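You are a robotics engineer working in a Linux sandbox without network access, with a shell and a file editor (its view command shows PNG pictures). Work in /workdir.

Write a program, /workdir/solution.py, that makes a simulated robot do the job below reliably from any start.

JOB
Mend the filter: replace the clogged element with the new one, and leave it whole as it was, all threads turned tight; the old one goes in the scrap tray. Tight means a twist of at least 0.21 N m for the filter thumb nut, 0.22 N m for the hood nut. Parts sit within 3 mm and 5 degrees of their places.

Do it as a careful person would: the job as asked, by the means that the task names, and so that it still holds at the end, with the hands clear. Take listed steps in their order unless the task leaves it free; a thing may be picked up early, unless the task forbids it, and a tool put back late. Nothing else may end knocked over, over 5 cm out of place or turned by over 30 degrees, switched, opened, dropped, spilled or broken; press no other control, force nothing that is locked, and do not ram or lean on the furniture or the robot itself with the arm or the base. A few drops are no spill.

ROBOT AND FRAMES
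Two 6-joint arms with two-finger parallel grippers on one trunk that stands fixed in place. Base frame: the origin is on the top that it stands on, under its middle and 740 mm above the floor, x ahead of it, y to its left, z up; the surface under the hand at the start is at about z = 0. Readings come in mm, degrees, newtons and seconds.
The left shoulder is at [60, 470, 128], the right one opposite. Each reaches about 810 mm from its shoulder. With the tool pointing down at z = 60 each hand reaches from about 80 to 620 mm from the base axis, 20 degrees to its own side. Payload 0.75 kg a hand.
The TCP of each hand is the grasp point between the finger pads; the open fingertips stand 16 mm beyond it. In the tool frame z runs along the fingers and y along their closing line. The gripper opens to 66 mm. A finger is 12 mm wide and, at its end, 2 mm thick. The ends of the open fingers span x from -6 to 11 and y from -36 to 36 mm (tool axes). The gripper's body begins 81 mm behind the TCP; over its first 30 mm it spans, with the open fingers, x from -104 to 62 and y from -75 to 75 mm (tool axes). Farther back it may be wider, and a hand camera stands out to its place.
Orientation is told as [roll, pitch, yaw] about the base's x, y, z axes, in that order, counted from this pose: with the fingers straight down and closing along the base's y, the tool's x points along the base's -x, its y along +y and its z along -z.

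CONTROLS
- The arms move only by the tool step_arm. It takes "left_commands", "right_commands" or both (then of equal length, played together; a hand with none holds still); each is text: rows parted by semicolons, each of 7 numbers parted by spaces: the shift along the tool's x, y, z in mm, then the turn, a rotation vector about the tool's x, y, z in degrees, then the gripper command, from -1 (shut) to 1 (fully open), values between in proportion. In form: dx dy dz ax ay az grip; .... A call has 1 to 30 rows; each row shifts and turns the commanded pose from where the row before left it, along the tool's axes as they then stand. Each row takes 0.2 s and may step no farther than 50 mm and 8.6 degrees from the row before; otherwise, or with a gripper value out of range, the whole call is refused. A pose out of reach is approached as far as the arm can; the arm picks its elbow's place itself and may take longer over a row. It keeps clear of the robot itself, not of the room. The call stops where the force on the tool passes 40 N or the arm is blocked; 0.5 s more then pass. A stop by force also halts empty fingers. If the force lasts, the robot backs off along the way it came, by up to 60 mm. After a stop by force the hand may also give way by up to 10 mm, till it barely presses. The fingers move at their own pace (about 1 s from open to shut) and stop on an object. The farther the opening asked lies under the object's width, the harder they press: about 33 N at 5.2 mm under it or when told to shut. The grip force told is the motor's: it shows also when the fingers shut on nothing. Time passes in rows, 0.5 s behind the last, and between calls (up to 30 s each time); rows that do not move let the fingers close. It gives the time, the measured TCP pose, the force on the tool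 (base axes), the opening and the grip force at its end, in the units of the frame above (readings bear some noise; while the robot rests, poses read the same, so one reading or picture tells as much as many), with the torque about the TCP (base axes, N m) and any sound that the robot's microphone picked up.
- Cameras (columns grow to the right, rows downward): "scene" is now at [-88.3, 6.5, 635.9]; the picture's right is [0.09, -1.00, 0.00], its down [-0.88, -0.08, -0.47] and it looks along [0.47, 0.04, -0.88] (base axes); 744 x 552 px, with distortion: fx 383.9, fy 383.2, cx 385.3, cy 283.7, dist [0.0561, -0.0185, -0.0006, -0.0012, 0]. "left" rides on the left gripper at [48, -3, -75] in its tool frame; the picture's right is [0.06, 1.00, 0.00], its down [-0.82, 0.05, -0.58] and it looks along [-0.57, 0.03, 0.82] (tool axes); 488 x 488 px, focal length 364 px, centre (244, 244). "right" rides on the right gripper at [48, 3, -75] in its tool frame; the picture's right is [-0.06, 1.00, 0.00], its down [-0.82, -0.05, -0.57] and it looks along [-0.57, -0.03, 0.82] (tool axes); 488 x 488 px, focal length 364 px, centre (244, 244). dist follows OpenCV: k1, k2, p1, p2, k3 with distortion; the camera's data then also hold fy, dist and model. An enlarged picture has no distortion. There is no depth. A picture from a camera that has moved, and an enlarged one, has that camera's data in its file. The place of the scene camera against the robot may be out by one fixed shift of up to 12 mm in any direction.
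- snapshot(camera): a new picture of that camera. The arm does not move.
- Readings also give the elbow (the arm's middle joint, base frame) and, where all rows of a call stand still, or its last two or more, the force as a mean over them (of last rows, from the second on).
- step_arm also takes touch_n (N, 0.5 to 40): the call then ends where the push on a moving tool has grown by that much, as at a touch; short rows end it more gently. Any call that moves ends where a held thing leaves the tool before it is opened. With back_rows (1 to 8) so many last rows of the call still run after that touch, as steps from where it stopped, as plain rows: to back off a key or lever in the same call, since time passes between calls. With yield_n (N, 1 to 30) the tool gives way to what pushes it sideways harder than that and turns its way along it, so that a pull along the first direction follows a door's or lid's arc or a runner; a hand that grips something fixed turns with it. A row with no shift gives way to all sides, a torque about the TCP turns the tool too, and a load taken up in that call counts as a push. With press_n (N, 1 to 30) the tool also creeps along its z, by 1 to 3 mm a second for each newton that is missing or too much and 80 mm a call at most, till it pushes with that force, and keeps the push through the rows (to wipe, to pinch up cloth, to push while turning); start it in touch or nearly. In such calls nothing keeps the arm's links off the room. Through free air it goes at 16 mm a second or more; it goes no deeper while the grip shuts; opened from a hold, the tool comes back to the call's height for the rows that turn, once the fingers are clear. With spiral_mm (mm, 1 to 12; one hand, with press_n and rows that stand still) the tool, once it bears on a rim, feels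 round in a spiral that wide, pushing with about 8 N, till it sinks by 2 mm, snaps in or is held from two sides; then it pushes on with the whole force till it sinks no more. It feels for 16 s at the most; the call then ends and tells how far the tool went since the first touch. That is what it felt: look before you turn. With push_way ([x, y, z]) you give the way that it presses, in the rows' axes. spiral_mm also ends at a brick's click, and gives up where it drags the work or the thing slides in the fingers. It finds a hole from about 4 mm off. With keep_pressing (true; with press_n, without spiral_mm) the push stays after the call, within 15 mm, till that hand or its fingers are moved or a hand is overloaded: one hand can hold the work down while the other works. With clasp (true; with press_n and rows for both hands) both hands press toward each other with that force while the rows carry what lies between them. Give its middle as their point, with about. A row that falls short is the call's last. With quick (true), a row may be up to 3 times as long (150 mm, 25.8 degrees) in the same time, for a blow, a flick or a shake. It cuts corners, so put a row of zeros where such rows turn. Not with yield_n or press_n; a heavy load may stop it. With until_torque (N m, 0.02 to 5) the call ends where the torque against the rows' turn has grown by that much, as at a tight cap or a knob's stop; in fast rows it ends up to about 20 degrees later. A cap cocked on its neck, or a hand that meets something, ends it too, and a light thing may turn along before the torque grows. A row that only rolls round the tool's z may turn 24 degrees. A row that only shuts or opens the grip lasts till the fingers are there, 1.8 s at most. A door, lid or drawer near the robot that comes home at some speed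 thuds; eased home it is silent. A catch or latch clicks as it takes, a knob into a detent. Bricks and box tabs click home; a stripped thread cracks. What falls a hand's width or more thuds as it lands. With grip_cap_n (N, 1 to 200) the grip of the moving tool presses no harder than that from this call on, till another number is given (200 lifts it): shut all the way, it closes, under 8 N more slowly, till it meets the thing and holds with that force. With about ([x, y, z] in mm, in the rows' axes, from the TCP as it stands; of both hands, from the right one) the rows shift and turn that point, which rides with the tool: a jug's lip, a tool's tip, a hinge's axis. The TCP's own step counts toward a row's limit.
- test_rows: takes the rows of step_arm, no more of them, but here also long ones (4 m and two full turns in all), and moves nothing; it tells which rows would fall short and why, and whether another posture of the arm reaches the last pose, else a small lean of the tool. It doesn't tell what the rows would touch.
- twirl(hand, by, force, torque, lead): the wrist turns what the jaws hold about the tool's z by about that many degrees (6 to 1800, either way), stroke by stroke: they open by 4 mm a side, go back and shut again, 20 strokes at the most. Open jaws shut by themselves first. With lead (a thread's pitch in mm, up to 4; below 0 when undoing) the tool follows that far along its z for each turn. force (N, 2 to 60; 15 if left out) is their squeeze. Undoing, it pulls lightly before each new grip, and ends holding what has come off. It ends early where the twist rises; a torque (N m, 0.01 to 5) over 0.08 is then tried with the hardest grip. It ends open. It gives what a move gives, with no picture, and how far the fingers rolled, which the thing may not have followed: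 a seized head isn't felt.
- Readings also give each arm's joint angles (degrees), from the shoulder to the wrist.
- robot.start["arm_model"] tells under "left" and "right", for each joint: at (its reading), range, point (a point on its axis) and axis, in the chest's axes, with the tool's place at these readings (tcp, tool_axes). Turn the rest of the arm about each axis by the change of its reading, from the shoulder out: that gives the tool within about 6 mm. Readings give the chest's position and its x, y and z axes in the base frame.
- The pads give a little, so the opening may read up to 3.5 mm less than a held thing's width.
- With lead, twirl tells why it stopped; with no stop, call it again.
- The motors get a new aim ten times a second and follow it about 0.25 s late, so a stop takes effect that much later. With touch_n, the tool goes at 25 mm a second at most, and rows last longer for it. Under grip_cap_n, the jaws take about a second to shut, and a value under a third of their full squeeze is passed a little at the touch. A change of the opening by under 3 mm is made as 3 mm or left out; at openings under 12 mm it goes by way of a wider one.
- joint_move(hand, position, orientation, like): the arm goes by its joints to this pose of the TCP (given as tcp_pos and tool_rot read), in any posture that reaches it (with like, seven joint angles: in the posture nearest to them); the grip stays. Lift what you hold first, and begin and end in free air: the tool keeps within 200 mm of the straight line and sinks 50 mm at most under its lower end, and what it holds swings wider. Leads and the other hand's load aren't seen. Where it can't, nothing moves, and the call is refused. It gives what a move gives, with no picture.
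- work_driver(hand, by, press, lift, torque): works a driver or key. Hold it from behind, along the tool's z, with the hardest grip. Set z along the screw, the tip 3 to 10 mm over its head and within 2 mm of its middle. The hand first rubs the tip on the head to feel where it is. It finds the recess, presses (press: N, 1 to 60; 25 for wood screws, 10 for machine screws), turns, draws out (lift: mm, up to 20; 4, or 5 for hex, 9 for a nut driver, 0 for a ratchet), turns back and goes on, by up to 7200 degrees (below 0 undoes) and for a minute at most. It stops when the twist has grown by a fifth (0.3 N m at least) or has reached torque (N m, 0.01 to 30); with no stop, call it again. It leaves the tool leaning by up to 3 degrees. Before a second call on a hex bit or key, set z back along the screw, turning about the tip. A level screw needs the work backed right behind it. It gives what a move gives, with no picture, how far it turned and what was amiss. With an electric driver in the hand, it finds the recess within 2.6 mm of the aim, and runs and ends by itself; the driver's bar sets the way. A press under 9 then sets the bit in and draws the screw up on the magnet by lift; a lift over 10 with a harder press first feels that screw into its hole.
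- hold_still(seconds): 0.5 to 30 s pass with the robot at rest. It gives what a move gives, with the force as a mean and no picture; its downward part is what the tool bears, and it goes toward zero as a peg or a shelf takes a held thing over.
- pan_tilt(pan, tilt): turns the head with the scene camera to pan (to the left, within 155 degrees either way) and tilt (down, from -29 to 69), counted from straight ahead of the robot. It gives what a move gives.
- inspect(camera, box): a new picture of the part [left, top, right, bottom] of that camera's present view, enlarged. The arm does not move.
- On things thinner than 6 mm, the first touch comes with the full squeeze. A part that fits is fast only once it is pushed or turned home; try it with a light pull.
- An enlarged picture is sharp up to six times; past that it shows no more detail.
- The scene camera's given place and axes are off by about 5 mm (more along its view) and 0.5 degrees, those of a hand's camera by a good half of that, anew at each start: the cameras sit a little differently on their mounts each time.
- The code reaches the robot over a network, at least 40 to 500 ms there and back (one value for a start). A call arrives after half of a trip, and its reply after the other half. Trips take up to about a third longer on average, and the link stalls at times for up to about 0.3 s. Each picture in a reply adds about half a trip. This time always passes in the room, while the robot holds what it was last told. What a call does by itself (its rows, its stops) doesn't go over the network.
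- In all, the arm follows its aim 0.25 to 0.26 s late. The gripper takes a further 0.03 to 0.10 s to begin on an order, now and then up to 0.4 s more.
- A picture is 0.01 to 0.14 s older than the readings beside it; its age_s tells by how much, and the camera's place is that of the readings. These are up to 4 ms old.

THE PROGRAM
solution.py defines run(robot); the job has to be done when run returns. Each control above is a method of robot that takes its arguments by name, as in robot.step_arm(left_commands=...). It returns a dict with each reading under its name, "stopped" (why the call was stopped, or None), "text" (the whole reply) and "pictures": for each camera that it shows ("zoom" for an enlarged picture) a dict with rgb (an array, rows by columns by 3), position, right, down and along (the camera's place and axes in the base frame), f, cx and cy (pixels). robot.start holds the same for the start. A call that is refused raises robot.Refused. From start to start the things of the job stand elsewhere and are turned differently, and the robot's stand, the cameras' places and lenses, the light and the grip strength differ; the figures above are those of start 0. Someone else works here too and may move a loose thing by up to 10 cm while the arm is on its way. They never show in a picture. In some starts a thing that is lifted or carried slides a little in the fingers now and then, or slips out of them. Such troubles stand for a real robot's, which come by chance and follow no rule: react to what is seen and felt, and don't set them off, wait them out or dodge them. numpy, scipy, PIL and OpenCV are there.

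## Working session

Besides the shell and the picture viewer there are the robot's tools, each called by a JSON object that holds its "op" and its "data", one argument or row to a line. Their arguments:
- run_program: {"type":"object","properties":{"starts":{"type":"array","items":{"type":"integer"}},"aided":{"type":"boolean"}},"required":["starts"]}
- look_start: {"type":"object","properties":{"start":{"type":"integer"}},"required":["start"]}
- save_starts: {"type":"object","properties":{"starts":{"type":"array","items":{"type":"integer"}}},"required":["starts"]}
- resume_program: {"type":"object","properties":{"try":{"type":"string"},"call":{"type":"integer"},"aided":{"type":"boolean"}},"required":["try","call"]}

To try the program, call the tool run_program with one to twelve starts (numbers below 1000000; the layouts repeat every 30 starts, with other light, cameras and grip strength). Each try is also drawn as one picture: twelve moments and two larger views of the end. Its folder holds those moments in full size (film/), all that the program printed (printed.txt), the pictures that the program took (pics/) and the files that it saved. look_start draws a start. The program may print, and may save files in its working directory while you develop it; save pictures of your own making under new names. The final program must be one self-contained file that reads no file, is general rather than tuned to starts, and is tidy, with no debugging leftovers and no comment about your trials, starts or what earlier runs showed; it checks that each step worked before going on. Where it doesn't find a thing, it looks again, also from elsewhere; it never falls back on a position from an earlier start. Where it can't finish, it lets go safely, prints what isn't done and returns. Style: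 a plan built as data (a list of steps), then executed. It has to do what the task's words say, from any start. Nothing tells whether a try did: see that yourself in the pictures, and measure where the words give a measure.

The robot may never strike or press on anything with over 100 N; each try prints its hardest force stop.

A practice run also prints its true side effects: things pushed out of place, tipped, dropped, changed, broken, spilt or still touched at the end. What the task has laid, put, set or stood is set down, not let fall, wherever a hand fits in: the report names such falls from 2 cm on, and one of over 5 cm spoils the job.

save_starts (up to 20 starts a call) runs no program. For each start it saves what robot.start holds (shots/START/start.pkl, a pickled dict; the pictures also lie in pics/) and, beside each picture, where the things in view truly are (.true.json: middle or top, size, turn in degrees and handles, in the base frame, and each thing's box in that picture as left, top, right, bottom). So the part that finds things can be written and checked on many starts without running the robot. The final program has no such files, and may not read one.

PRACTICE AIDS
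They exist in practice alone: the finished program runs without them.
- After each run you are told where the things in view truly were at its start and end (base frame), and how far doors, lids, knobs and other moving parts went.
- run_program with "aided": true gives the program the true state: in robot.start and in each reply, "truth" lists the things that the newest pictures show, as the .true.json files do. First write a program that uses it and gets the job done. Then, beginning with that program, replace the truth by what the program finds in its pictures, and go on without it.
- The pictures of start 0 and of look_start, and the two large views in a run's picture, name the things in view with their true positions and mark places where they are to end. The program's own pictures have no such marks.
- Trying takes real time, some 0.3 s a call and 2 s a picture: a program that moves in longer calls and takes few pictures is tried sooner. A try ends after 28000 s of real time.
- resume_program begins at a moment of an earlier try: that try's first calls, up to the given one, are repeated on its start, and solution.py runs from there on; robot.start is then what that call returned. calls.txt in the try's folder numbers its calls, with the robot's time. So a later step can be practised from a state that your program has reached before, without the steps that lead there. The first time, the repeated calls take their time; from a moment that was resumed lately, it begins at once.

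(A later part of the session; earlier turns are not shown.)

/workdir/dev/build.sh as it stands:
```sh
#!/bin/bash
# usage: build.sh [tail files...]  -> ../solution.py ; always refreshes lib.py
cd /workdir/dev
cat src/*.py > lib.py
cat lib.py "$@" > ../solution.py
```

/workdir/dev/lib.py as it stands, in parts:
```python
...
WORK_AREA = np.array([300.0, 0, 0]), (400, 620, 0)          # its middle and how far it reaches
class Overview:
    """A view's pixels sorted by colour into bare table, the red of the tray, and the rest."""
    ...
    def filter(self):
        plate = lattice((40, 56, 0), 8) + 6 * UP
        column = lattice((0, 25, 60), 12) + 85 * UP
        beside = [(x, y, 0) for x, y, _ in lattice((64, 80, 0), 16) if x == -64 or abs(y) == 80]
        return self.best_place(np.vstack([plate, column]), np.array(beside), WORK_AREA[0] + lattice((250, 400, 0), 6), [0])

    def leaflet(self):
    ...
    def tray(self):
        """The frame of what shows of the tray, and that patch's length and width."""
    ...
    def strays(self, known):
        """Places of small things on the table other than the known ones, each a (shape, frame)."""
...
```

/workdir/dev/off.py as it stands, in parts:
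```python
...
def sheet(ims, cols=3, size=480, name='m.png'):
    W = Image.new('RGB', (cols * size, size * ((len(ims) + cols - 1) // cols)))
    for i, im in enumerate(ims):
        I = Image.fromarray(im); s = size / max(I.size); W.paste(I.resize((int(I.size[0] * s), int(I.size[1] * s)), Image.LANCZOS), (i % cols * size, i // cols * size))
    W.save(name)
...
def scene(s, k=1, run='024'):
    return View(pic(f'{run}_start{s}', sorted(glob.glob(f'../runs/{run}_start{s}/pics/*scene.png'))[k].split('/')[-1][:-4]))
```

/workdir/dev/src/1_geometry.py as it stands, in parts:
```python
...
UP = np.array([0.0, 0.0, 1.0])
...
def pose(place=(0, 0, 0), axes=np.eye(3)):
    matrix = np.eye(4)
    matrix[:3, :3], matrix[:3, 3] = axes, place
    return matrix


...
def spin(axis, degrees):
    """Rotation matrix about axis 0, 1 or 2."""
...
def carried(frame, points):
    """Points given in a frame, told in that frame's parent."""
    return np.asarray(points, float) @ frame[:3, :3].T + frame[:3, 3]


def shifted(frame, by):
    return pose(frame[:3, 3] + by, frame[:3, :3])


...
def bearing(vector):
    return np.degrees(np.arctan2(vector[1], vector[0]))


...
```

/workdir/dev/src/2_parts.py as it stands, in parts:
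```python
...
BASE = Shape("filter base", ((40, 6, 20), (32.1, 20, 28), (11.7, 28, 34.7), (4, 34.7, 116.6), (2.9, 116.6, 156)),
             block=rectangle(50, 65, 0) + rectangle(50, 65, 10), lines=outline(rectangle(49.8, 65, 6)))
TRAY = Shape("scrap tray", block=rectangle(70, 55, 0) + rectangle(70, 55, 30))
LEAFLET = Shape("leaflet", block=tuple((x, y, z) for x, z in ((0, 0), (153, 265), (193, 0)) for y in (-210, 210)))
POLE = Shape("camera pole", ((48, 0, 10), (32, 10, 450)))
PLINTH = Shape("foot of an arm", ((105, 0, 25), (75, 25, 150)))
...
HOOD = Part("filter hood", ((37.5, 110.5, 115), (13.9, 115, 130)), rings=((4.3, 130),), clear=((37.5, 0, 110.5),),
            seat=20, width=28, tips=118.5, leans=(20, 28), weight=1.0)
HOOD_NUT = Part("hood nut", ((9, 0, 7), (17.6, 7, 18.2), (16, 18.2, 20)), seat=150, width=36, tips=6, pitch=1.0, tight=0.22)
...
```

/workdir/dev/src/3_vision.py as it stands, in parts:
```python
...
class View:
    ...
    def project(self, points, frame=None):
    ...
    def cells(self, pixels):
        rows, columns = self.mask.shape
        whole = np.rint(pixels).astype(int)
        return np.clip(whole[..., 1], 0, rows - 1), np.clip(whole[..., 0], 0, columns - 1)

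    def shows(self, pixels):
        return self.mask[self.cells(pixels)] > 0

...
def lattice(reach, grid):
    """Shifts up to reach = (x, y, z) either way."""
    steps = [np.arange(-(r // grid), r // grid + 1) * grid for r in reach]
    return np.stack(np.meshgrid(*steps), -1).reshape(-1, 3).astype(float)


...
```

```bash
cd /workdir/dev && cat dbg.py off.py s3.py
```

```text
# ================= DEBUG HELPERS =================
import pickle, time
from PIL import Image
np.set_printoptions(precision=2, suppress=True, linewidth=200)
_N = [0]
def draw(view, things, name, others=(), k=2):
    im = cv2.resize(view.rgb.astype(np.uint8), None, fx=k, fy=k, interpolation=cv2.INTER_CUBIC)
    pts, _ = visible_edges(view, things, others, 2.0)
    px = view.project(pts)
    for (u, v), ok in zip(px, view.shows(px)):
        if abs(u) < 5000 and abs(v) < 5000:
            cv2.circle(im, (int(round((u + .5) * k - .5)), int(round((v + .5) * k - .5))), 1, (0, 255, 0) if ok else (255, 0, 0), -1)
    _N[0] += 1
    Image.fromarray(im).save(f"d{_N[0]:03d}_{name}.jpg", quality=88)
class Spy:
    def __init__(s, robot):
        s.r = robot; s.start = robot.start; s.Refused = robot.Refused; s.log = []; s.truth = {}; s.base = 0; s.last = robot.start
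        s.note(robot.start)
    def note(s, rep):
        for t in rep.get("truth", []) or []:
            if "centre" in t: s.truth[t["name"]] = t
    def __getattr__(s, name):
        f = getattr(s.r, name)
        def call(**k):
            rep = f(**k); s.note(rep); s.log.append((name, k, {a: b for a, b in rep.items() if a != "pictures"}))
            if "clock" in rep: s.last = rep
            return rep
        return call
def show(arm, tag, goal=None):
    t = arm.tool
    e = "" if goal is None else f" err {goal[:3,3]-t[:3,3]} {turn_of(goal[:3,:3]@t[:3,:3].T)}"
    print(f"[{len(arm.robot.log)}] {tag}: p {t[:3,3]} z {t[:3,2]*57.3} q6 {arm.joints[5]:.1f} w {arm.width} F {arm.force} T {arm.torque}{e} {arm.stopped or ''}")
    if arm.stopped and STRICT: pickle.dump(arm.robot.log, open("log.pkl", "wb")); raise SystemExit
STRICT = True
def joint_go(arm, goal, pace=4.0):
    q = arm.joints_for(goal); q0 = arm.joints
    arm.travel([q0 + (q - q0) * s for s in eased(np.abs((q - q0) * [1, 1, 1, .6, .6, .6]).max() * 8, pace * 8)])
def aimed(arm, target, dist, heading, lean):
    """tool pose whose camera looks at target from dist"""
    R = tool_axes(heading, lean); cam = pose(axes=R) @ arm.mount
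    return pose(np.array(target) - cam[:3, 2] * dist - cam[:3, 3], R)
def tr(robot, name):
    t = robot.truth[name]; return f"{name} {t['centre']} yaw {t['yaw']} tilt {t['tilt']}"
def setup(robot, side="right"):
    R, L = Arm(robot, "right"), Arm(robot, "left")
    F = np.r_[robot.truth["hood nut"]["centre"][:2], 0]
    things = [(BASE, pose(F))] + [(s, pose(F + s.seat * UP)) for s in (HOOD, HOOD_NUT)]
    inner = [(s, pose(F + s.seat * UP)) for s in STACK[:5]]
    for A in (L, R):
        joint_go(A, pose((300, -470 * A.mirror, 250), tool_axes(0, 0))); A.relax()
        v = A.look()
        A.mount, share = camera_on_tool(v.picture, A.given_mount, A.width)
    for A in (L, R):
        h = A.heading_to(F); first = True
        for dh, lean, dist, z in ((0, 0, 260, 100), (45, 0, 240, 100), (-45, 0, 240, 100), (0, 25, 250, 100)):
            joint_go(A, aimed(A, F + z * UP, dist, h + dh, lean)); A.relax()
            share = A.calibrate(A.look(), things, inner, (30, 30, 0) if first else (4, 4, 0), 0.3); first = False
            print("cal", A.side, round(share, 2), A.errors)
        if A is L:
            joint_go(L, aimed(L, F + 140 * UP, 260, L.heading_to(F), 42)); L.relax()
    return R, L, F, things, inner
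def checkpoint(robot, tag, *state):
    n = len(robot.log) + getattr(robot, "base", 0)
    arms = [a for a in state if isinstance(a, Arm)]
    for a in arms: a.robot = None
    pickle.dump((n, [("arm", a.__dict__) if isinstance(a, Arm) else ("x", a) for a in state], robot.truth), open(f"ck_{tag}.pkl", "wb"))
    for a in arms: a.robot = robot
    print("CHECKPOINT", tag, "call", n)
def restore(robot, path):
    n, state, truth = pickle.load(open(path, "rb"))
    robot.base = n; robot.truth = truth; out = []
    for kind, v in state:
        if kind == "arm":
            a = Arm.__new__(Arm); a.__dict__.update(v); a.robot = robot; v = a
        out.append(v)
    return out
"""offline helpers"""
import json, pickle, sys, glob
from lib import *
from PIL import Image
np.set_printoptions(precision=2, suppress=True, linewidth=200)
def arms(run):
    class Rb: start = pickle.load(open('../shots/0/start.pkl', 'rb'))
    out = {}
    for side, c in zip(("right", "left"), pickle.load(open(f'../runs/{run}/cal.pkl', 'rb'))):
        A = Arm(Rb, side); A.errors, A.doubt, A.mount, A.given_mount = c; out[side] = A
    return out
def pic(run, name):
    p = json.load(open(f'../runs/{run}/pics/{name}.json')); p['rgb'] = np.array(Image.open(f'../runs/{run}/pics/{name}.png').convert('RGB')); return p
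def view(AA, run, name, width=66, side=None):
    p = pic(run, name); A = AA[side or name.split('_')[1]]
    A.joints = A.inverse(camera_frame(p) @ inv(A.given_mount)); v = View(p, A.tool @ A.mount); v.joints = A.joints; v.tool = A.tool
    if 'zoom' not in name: mask_fingers(v, A.tool, width)
    return v
def overlay(v, things, others=(), k=3, crop=True, pad=25):
    im = cv2.resize(v.rgb.astype(np.uint8), None, fx=k, fy=k, interpolation=cv2.INTER_CUBIC)
    pts, _ = visible_edges(v, things, others, 2.0); px = v.project(pts)
    for (u, w), ok in zip(px, v.shows(px)):
        if abs(u) < 5000 and abs(w) < 5000: cv2.circle(im, (int(round((u + .5) * k - .5)), int(round((w + .5) * k - .5))), 1, (0, 255, 0) if ok else (255, 0, 0), -1)
    if crop:
        c = (px.min(0) + px.max(0)) / 2; r = (px.max(0) - px.min(0)).max() / 2 + pad
        return np.array(Image.fromarray(im).crop([int(x * k) for x in (c[0] - r, c[1] - r, c[0] + r, c[1] + r)]))
    return im
def sheet(ims, cols=3, size=480, name='m.png'):
    W = Image.new('RGB', (cols * size, size * ((len(ims) + cols - 1) // cols)))
    for i, im in enumerate(ims):
        I = Image.fromarray(im); s = size / max(I.size); W.paste(I.resize((int(I.size[0] * s), int(I.size[1] * s)), Image.LANCZOS), (i % cols * size, i // cols * size))
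    W.save(name)
def bundle(make, p0, sig, obs, lee=(1.5, 1.5, 0.7, .3, .3, .3), reaches=(6, 4, 3, 2, 2, 1.5, 1.5)):
    """obs: list of (view, frame); make(p)->list of (shape, dz)"""
    n = len(p0); x = np.r_[p0, np.zeros(6 * len(obs))]; x0 = x.copy()
    doubt = spread(sig, *[lee] * len(obs))
    def things(x, i): return [(s, nudged(obs[i][1], x[n + 6 * i:n + 6 * i + 6]) @ pose(dz * UP)) for s, dz in make(x[:n])]
    for i, (v, f) in enumerate(obs):
        x[n + 6 * i:n + 6 * i + 3] = best_shift(v, *visible_edges(v, things(x, i)), lattice((6, 6, 0), 1), 1)[0]; x0[n + 6 * i:n + 6 * i + 2] = x[n + 6 * i:n + 6 * i + 2]
    for reach in reaches:
        ms = []
        for i, (v, f) in enumerate(obs):
            pts, tg = visible_edges(v, things(x, i), (), 1.5); m = match_edges(v, pts, tg, reach)
            # derivative of each point wrt dims by nearest-neighbour of perturbed dense models
            from scipy.spatial import cKDTree
            D = []
            for j in range(n):
                y = x.copy(); y[j] += 0.02; eye = v.frame[:3, 3]
                dense = lambda z: np.vstack([carried(fr, edge_points(s, carried(inv(fr), eye), 1.5)[0]) for s, fr in things(z, i)])
                a, b = dense(x), dense(y)
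                if len(a) != len(b): y[j] -= 0.04; b = dense(y); b = 2 * a - b if len(a) == len(b) else a
                D.append(((b - a) / 0.02)[cKDTree(a).query(m.points)[1]] if len(m.points) else np.zeros((0, 3)))
            ms.append((m, np.array(D), x.copy()))
        def misses(z):
            out = []
            for i, (m, D, at) in enumerate(ms):
                mv = nudged(obs[i][1], z[n + 6 * i:n + 6 * i + 6]) @ inv(nudged(obs[i][1], at[n + 6 * i:n + 6 * i + 6]))
                P = carried(mv, m.points + np.tensordot(z[:n] - at[:n], D, 1))
                out.append(((m.view.project(P) - m.spots) * m.normals).sum(1))
            return np.concatenate(out)
        x, cov = solve(misses, x, doubt, reach / 4, x0)
    r = misses(x); print('dims', x[:n], '\n  +-', np.sqrt(np.diag(cov))[:n], 'inl', (np.abs(r) < .9).sum() / sum(m.sought for m, _, _ in ms)); print(x[n:].reshape(-1, 6))
    return [overlay(v, things(x, i)) for i, (v, f) in enumerate(obs)]
def scene(s, k=1, run='024'):
    return View(pic(f'{run}_start{s}', sorted(glob.glob(f'../runs/{run}_start{s}/pics/*scene.png'))[k].split('/')[-1][:-4]))
from off import *
import time
ims=[]
for s in [31,33,38,40,42,43,51,53,56,59]:
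    v=scene(s); T=pickle.load(open(f'../runs/024_start{s}/truth.pkl','rb')); t0=time.time(); O=Overview(v)
    sf,F=O.filter(); sl,Lf=O.leaflet(); tr,sz=O.tray()
    known=[(BASE,F),(HOOD,shifted(F,20*UP)),(HOOD_NUT,shifted(F,150*UP)),(TRAY,tr),(LEAFLET,Lf),(POLE,pose()),(PLINTH,pose((60,470,0))),(PLINTH,pose((60,-470,0)))]
    st=O.strays(known); t=T.get('filter leaflet')
    le=(Lf[:2,3]-(np.array(t['centre'][:2])-96*spin(2,t['yaw']+90)[:2,0]),round(bearing(Lf[:,0])-t['yaw']-90)) if t else None
    print(s,round(sf,2),F[:2,3]-T['hood nut']['centre'][:2],'L',round(sl,2),le,'T',(tr[:2,3]-T['scrap tray']['centre'][:2]).round(),np.round(sz),round((bearing(tr[:,0])-T['scrap tray']['yaw']+90)%180-90),'N',T['new element']['centre'][:2],np.round(st)[:,:2].astype(int).tolist(),round(time.time()-t0,1))
```

```bash
cd /workdir/dev && cat x3.py x6lib.py x7.py x8.py
```

```text
LOOSE = (3, 3)
def grasp_pose(shape, frame, heading, lean=0, ahead=2.0):
    R = tool_axes(heading, lean)
    return pose(frame[:3, 3] + shape.tips * UP - R @ [ahead, 0, TIP], R)
def unscrew(robot, A, L, shape, F, h):
    z = shape.seat
    def at(z): return grasp_pose(shape, pose(F + z * UP), h - 160, 0, 0.7)
    joint_go(A, shifted(at(z), (190 - z) * UP)); A.go(shifted(at(z), (190 - z) * UP), within=LOOSE)
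    for k in range(16):
        g = at(z); A.go(g, 5); show(A, "at", g)
        A.shut(); show(A, "shut", g)
        A.play(A.rows_to_relax() + A.rows_to_roll(-320, 16)); show(A, "turned", g)
        L.look(); print("  ", tr(robot, shape.name)); z = robot.truth[shape.name]['foot_top_z'][0]
        held = A.feel(shifted(A.tool, 14 * UP), 5); show(A, f"pulled {held}", g)
        if not held: break
        A.release(shape.width + 20, 320)
def lift_park(robot, A, L, shape, F, spot, lean=0, ahead=2.0):
    R = A.tool[:3, :3]
    top = pose(F + (170 + shape.tips) * UP - R @ [ahead, 0, TIP], R)
    A.go(top, 5, LOOSE); show(A, "lifted", top); A.relax(); A.look(); robot.inspect(camera="left", box=[164, 200, 324, 360]); L.look(); print(tr(robot, shape.name))
    g = grasp_pose(shape, pose(np.r_[spot, 0]), A.heading_to(spot), lean, ahead)
    joint_go(A, shifted(g, 175 * UP), 3); A.go(shifted(g, 8 * UP), 12, (1, 2)); show(A, "over spot", g)
    print(A.feel(shifted(g, -15 * UP))); show(A, "pressed", g)
    A.release(); show(A, "opened", g); A.look(); print(tr(robot, shape.name))
    A.go(shifted(g, 50 * UP), 10, LOOSE); A.relax(); A.look()
    A.go(shifted(g, max(200 - g[2, 3], 60) * UP), 15, LOOSE)
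def run(robot):
    robot = Spy(robot)
    A, L, F = restore(robot, "/workdir/runs/015_start0/ck_thumb.pkl"); h = A.heading_to(F)
    spots = {HOOD_NUT: (130, -150), HOOD: (380, -430), THUMB_NUT: (190, -230), CLAMP: (270, -290), CHARCOAL: (370, -250), BAFFLE: (390, -140), OLD_ELEMENT: (110, -240)}
    for shape in STACK[::-1][2:]:
        print("==========", shape.name); checkpoint(robot, shape.name.split()[1], A, L, F)
        lean = {HOOD: 20, OLD_ELEMENT: 10}.get(shape, 0)
        if shape in (HOOD_NUT, THUMB_NUT):
            unscrew(robot, A, L, shape, F, h)
        else:
            g = grasp_pose(shape, pose(F + shape.seat * UP), h, lean)
            joint_go(A, shifted(g, (200 - g[2, 3]) * UP)); A.go(shifted(g, (200 - g[2, 3]) * UP), within=LOOSE); A.relax(); A.look()
            A.go(g, 6); show(A, "at", g); A.shut(); show(A, "shut", g); A.look(); L.look()
        A.load = shape.weight
        lift_park(robot, A, L, shape, F, spots[shape], lean, 0.7 if shape in (HOOD_NUT, THUMB_NUT) else 2.0)
        A.load = 0
        L.look(); robot.inspect(camera="left", box=[164, 20, 324, 180]); robot.inspect(camera="left", box=[164, 130, 324, 290])
    for dh, lean, dist, z in ((0, 0, 200, 100), (45, 20, 220, 90), (-45, 30, 220, 90)):
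        joint_go(A, aimed(A, F + z * UP, dist, h + dh, lean)); A.relax(); A.look()
    pickle.dump(robot.log, open("log.pkl", "wb"))
    pickle.dump([(a.errors, a.doubt, a.mount, a.given_mount) for a in (A, L)], open("cal.pkl", "wb"))
STRICT = False
def grip_of(shape, lean=0, ahead=2.0):
    R = tool_axes(0, lean)
    return pose(shape.tips * UP - R @ [ahead, 0, TIP], R)
def at(place, heading): return pose(place, spin(2, heading))
def in_hand(A, shape, grip, tag=""):
    v = A.look(); frame = v.frame; v.frame = A.mount
    move, share = locate(v, [(shape, inv(grip))], (3, 0, 3), (2, 0.4, 2, 0.7, 3, 0.01), grid=1.0)
    held = squared(move @ inv(grip), [0, 1, 0]); draw(v, [(shape, held)], "hand" + tag); v.frame = frame
    g = inv(held); print("  in hand", round(share, 2), "tips", carried(g, [2, 0, TIP]), "z", g[:3, 2] * 57.3)
    return v, g
def fetch(robot, A, shape, spot, lean, heading=None, ahead=2.0):
    grip = grip_of(shape, lean, ahead); place = np.r_[spot, 0.]; h = A.heading_to(place) if heading is None else heading
    g = at(place, h) @ grip
    A.go(shifted(A.tool, max(200 - A.tool[2, 3], 0) * UP), 12, (3, 3))
    joint_go(A, shifted(g, (205 - g[2, 3]) * UP)); 
    for up, reach in ((55, 12), (18, 3)):
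        A.go(shifted(g, up * UP), 12, (2, 3)); A.relax(); v = A.look()
        move, share = locate(v, [(shape, pose(place))], (reach, reach, 0), (3, 3, 1, 0.3, 0.3, 0.01)); place = carried(move, place)
        print("  seen", round(share, 2), place, tr(robot, shape.name)); g = at(place, h) @ grip
    A.go(g, 5); show(A, "at", g); A.shut(); show(A, "shut", g); A.load = shape.weight
    A.go(shifted(A.tool, 25 * UP), 6, (3, 3)); A.relax()
    return in_hand(A, shape, grip)[1]
def over_rod(robot, A, L, shape, grip, F, on, h):
    g = at(F + (ROD_TOP + 12) * UP, h) @ grip
    A.go(shifted(A.tool, (g[2, 3] + 3 - A.tool[2, 3]) * UP), 12, (3, 3)); joint_go(A, shifted(g, 3 * UP), 3); A.go(g, 6, (1.5, 2)); A.relax()
    v, grip = in_hand(A, shape, grip); things = [(BASE, pose(F))] + [(s, pose(F + s.seat * UP)) for s in on]
    t0 = A.tool; share = A.calibrate(v, things, [(shape, A.tool @ inv(grip))]); print("  cal", round(share, 2), (A.tool - t0)[:3, 3]); draw(v, things, "cal", [(shape, A.tool @ inv(grip))])
    g = at(F + (ROD_TOP + 4) * UP, h) @ grip; A.go(g, 4); show(A, "over rod", g); L.look(); print("  ", tr(robot, shape.name))
    return grip
def part(A, grip): return (A.tool @ inv(grip))[:3, 3]
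def put_on(robot, A, L, shape, grip, F, on, h):
    grip = over_rod(robot, A, L, shape, grip, F, on, h); G = lambda z: at(F + z * UP, h) @ grip
    if shape is NEW_ELEMENT:
        A.go(G(SPIGOT_TOP + 6), 8); A.relax(); v, grip = in_hand(A, shape, grip); A.go(G(SPIGOT_TOP + 4), 4); show(A, "over spigot", G(SPIGOT_TOP + 4))
    print(A.feel(G(shape.seat - 15), 6, G(part(A, grip)[2])), part(A, grip)); show(A, "down", G(shape.seat)); L.look(); print("  ", tr(robot, shape.name))
    return grip
def leave(robot, A, L, shape):
    A.release(min(shape.width + 16, 66)); A.load = 0; show(A, "released"); L.look(); print("  ", tr(robot, shape.name))
    A.go(shifted(A.tool, (195 - A.tool[2, 3]) * UP), 10, (3, 3)); A.release()
def tz(A): return A.torque @ A.tool[:3, 2]
def text(robot):
    t = robot.last["text"]; return [l for l in t.split("\n") if not l.startswith(("left_", "right_", "clock", "chest", "head", "truth", "right joints"))]
def run(robot):
    robot = Spy(robot)
    A, L, F, grip = restore(robot, "/workdir/runs/021_start0/ck_near.pkl"); h = A.heading_to(F); shape = THUMB_NUT
    A.play(A.rows_to_roll(315, 16))
    for s in range(3):
        A.release(shape.width + 20, -315); A.go(at(F + 111.5 * UP, h + 160) @ grip, 5); A.shut(); A.relax(); hard = 0
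        for k in range(100):
            big = abs(tz(A)) < 0.11
            A.play(A.rows_to_roll(16 if big else 3, 4)); L.look()
            if not big or k % 4 == 0: print("q6 %.1f tz %.2f" % (A.joints[5], tz(A)), robot.truth[shape.name]["yaw"], robot.truth[shape.name]["foot_top_z"][0], A.width, text(robot) or "")
            hard += not big
            if A.joints[5] > 150 or hard > 28: break
        if hard > 28: break
def tz(A): return -A.torque @ A.tool[:3, 2]
def text(robot):
    t = robot.last["text"]; return [l for l in t.split("\n") if not l.startswith(("left_", "right_", "clock", "chest", "head", "truth", "right joints"))]
def run(robot):
    robot = Spy(robot)
    A, L, F, grip = restore(robot, "/workdir/runs/021_start0/ck_near.pkl"); h = A.heading_to(F); robot.base = 801
    A.read(robot.hold_still(seconds=0.5)); A.resync(); leave(robot, A, L, THUMB_NUT)
    on = [NEW_ELEMENT, BAFFLE, CHARCOAL, CLAMP, THUMB_NUT]; shape = HOOD
    grip = fetch(robot, A, HOOD, (382, -429), 20, ahead=2)
    put_on(robot, A, L, HOOD, grip, F, on, h); leave(robot, A, L, HOOD); on.append(HOOD); shape = HOOD_NUT
    grip = fetch(robot, A, shape, (130, -146), 0, ahead=0.7)
    grip = put_on(robot, A, L, shape, grip, F, on, h + 150); checkpoint(robot, "nut", A, L, F, grip)
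    for k in range(10):
        A.play(A.rows_to_roll(300, 10), until_torque=0.1); L.look(); print(k, "turned", part(A, grip), "q6 %.0f tz %.2f" % (A.joints[5], tz(A)), A.force, tr(robot, shape.name), text(robot))
        if A.stopped: break
        if k < 2:
            held = A.feel(shifted(A.tool, 14 * UP), 5); print("  held", held, part(A, grip))
            if not held: return
        A.release(shape.width + 20, -300); grip = grip_of(shape, 0, 0.7)
        z = robot.truth[shape.name]["foot_top_z"][0]
        A.go(at(F + z * UP, h + 150) @ grip, 5); A.shut(); A.relax()
    for k in range(14):
        A.play(A.rows_to_roll(3, 4)); L.look()
        print("q6 %.1f tz %.2f" % (A.joints[5], tz(A)), robot.truth[shape.name]["yaw"], robot.truth[shape.name]["foot_top_z"][0], robot.truth["filter hood"]["yaw"], A.width, text(robot) or "")
    leave(robot, A, L, shape)
```

```bash
cd /workdir/dev && cat > s3.py <<'EOF'
from off import *
import time
TR={31:(180,65,-116),33:(227,161,-92),38:(285,178,-87),40:(336,160,-99),42:(310,245,-103),43:(239,273,-67),51:(156,32,-96),53:(157,130,-130),56:(346,173,-128),59:(268,298,-92)}
ims=[]
for s in [31,33,38,40,42,43,51,53,56,59]:
    v=scene(s); T=pickle.load(open(f'../runs/024_start{s}/truth.pkl','rb')); t0=time.time(); O=Overview(v)
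    sf,F=O.filter(); sl,Lf=O.leaflet(); tr,sz=O.tray()
    known=[(BASE,F),(HOOD,shifted(F,20*UP)),(HOOD_NUT,shifted(F,150*UP)),(TRAY,tr),(LEAFLET,Lf),(POLE,pose()),(PLINTH,pose((60,470,0))),(PLINTH,pose((60,-470,0)))]
    st=O.strays(known); t=T.get('filter leaflet')
    le=((Lf[:2,3]-(np.array(t['centre'][:2])-96*spin(2,t['yaw']+90)[:2,0])).round(),round(bearing(Lf[:,0])-t['yaw']-90)) if t else None
    print(s,round(sf,2),F[:2,3]-T['hood nut']['centre'][:2],'L',round(sl,2),le,'T',(tr[:2,3]-TR[s][:2]).round(),np.round(sz),round((bearing(tr[:,0])-TR[s][2]+90)%180-90),'N',T['new element']['centre'][:2],np.round(st)[:,:2].astype(int).tolist(),round(time.time()-t0,1))
    im=v.rgb.astype(np.uint8).copy()
    for sh,fr in known:
        c=cv2.convexHull(np.rint(v.project(carried(fr,sh.hull))).astype(np.int32)); cv2.polylines(im,[c],True,(0,255,0),1)
    for p in st: cv2.circle(im,tuple(np.rint(v.project(p)).astype(int)),6,(255,0,255),1)
    ims.append(im)
sheet(ims[:6],cols=2,size=744)
EOF
./build.sh; python3 s3.py
```

```text
31 0.99 [0. 0.] L 0.67 (array([ 17., -13.]), -1) T [ 4. -1.] [142. 114.] 0 N [296.0, -308.0] [[326, -331]] 0.6
33 0.99 [-4. -6.] L 0.94 (array([ 3., -2.]), 0) T [-9. -4.] [141. 114.] 1 N [164.0, -207.0] [[688, -610], [697, 108], [172, -223]] 0.4
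38 0.99 [0. 2.] L 0.91 None T [-5.  2.] [139. 117.] 0 N [475.0, -133.0] [[680, -596], [505, -135]] 0.4
40 1.0 [-12.   8.] L 0.78 None T [-3.  5.] [147. 121.] -1 N [296.0, -173.0] [[686, 552], [315, -181]] 0.4Traceback (most recent call last):
  File "/workdir/dev/s3.py", line 11, in <module>
    print(s,round(sf,2),F[:2,3]-T['hood nut']['centre'][:2],'L',round(sl,2),le,'T',(tr[:2,3]-TR[s][:2]).round(),np.round(sz),round((bearing(tr[:,0])-TR[s][2]+90)%180-90),'N',T['new element']['centre'][:2],np.round(st)[:,:2].astype(int).tolist(),round(time.time()-t0,1))
                                                                                                                                                                                                             ~~~~~~~~~~~~^^^^^^
IndexError: too many indices for array: array is 1-dimensional, but 2 were indexed
```

```bash
cd /workdir/dev && sed -i 's/np.round(st)\[:,:2\].astype(int).tolist()/[np.round(p[:2]).astype(int).tolist() for p in st]/; s/ims\[:6\]/ims[3:9]/' s3.py && python3 s3.py
```

```text
31 0.99 [0. 0.] L 0.67 (array([ 17., -13.]), -1) T [ 4. -1.] [142. 114.] 0 N [296.0, -308.0] [[326, -331]] 0.6
33 0.99 [-4. -6.] L 0.94 (array([ 3., -2.]), 0) T [-9. -4.] [141. 114.] 1 N [164.0, -207.0] [[688, -610], [697, 108], [172, -223]] 0.4
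38 0.99 [0. 2.] L 0.91 None T [-5.  2.] [139. 117.] 0 N [475.0, -133.0] [[680, -596], [505, -135]] 0.4
40 1.0 [-12.   8.] L 0.78 None T [-3.  5.] [147. 121.] -1 N [296.0, -173.0] [[686, 552], [315, -181]] 0.4
42 1.0 [-6.  0.] L 0.94 (array([ 8., -1.]), 0) T [-1.  0.] [148. 118.] 0 N [127.0, 39.0] [] 0.4
43 0.95 [24. -8.] L 0.51 (array([ 289., -564.]), -9) T [10.  3.] [142. 123.] 0 N [184.0, 143.0] [[690, -309], [665, 130], [664, 411], [650, 382], [630, 305], [603, 200], [603, 49], [594, 10], [582, 305], [567, 385], [542, 125], [536, -33], [523, 211], [474, 36], [454, 545], [403, 562], [370, 569], [331, 540], [338, 292], [302, 172], [204, 163], [193, 211], [170, 267], [-35, -397]] 0.4
51 0.91 [ 12. -14.] L 0.67 (array([ 24., -22.]), -1) T [ 7. -7.] [141. 116.] 0 N [148.0, -297.0] [[335, 602], [170, -329], [147, -295]] 0.4
53 1.0 [-6. -8.] L 0.78 (array([ 10., -22.]), -1) T [ 4. -7.] [145. 110.] 0 N [189.0, -320.0] [[380, 597], [205, -349], [-32, 560]] 0.4
56 1.0 [ -4. -10.] L 0.94 (array([ 4., -4.]), -2) T [ 1. -4.] [153. 114.] -1 N [110.0, -205.0] [[615, -606], [116, -218], [-47, 567]] 0.4
59 0.99 [-12.  -2.] L 0.76 (array([ 3., -9.]), 0) T [-13. -10.] [146. 116.] 0 N [177.0, -83.0] [[179, -114], [-18, -56]] 0.4
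```

View /workdir/dev/m.png

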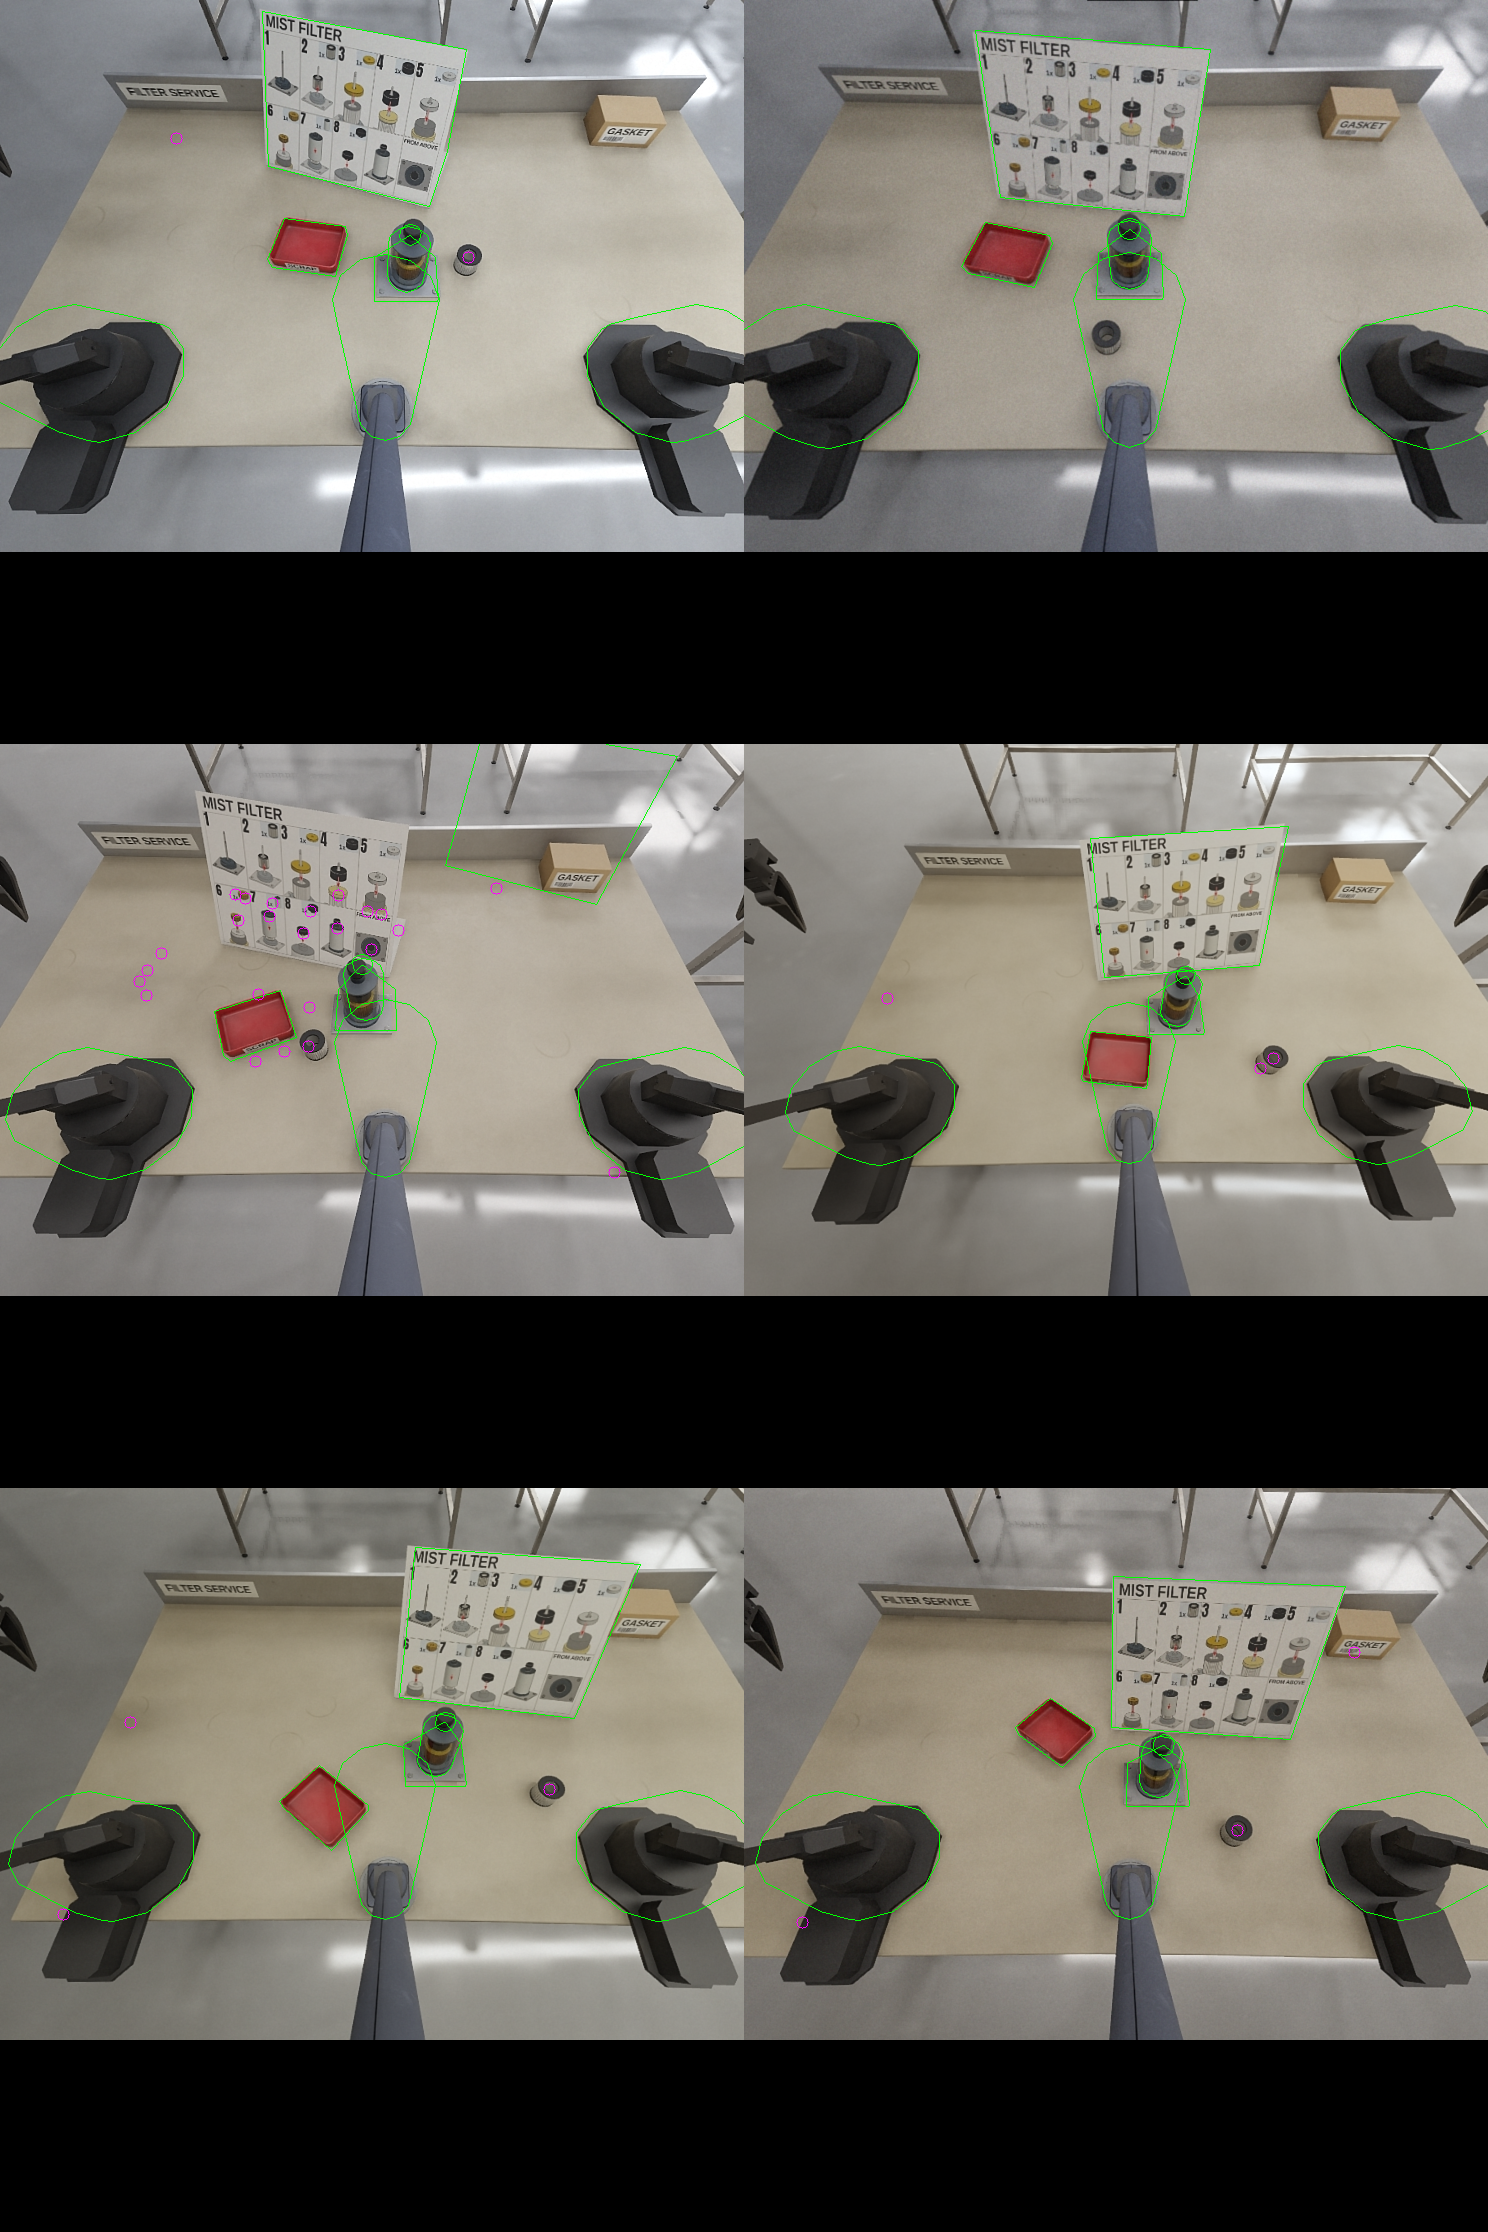

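```bash
cd /workdir/dev && cat > s4.py <<'EOF'
from off import *
ims=[]
for s in [43,31,51]:
    v=scene(s)
    tone = np.log(cv2.GaussianBlur(v.rgb, (0, 0), 1.2) + 10)
    pixels = v.project(WORK_AREA[0] + lattice((250, 400, 0), 10))
    tone -= np.median(tone[v.cells(pixels[v.shows(pixels)])], 0)
    red, blue = tone[..., 0] - tone[..., 1], tone[..., 2] - tone[..., :2].mean(2)
    for a,k in ((red,1000),(blue,700),(tone.mean(2),300)): ims.append(np.repeat(np.clip(128+k*a,0,255).astype(np.uint8)[...,None],3,2))
sheet(ims,cols=3,size=500)
EOF
python3 s4.py
```

```text
(no output)
```

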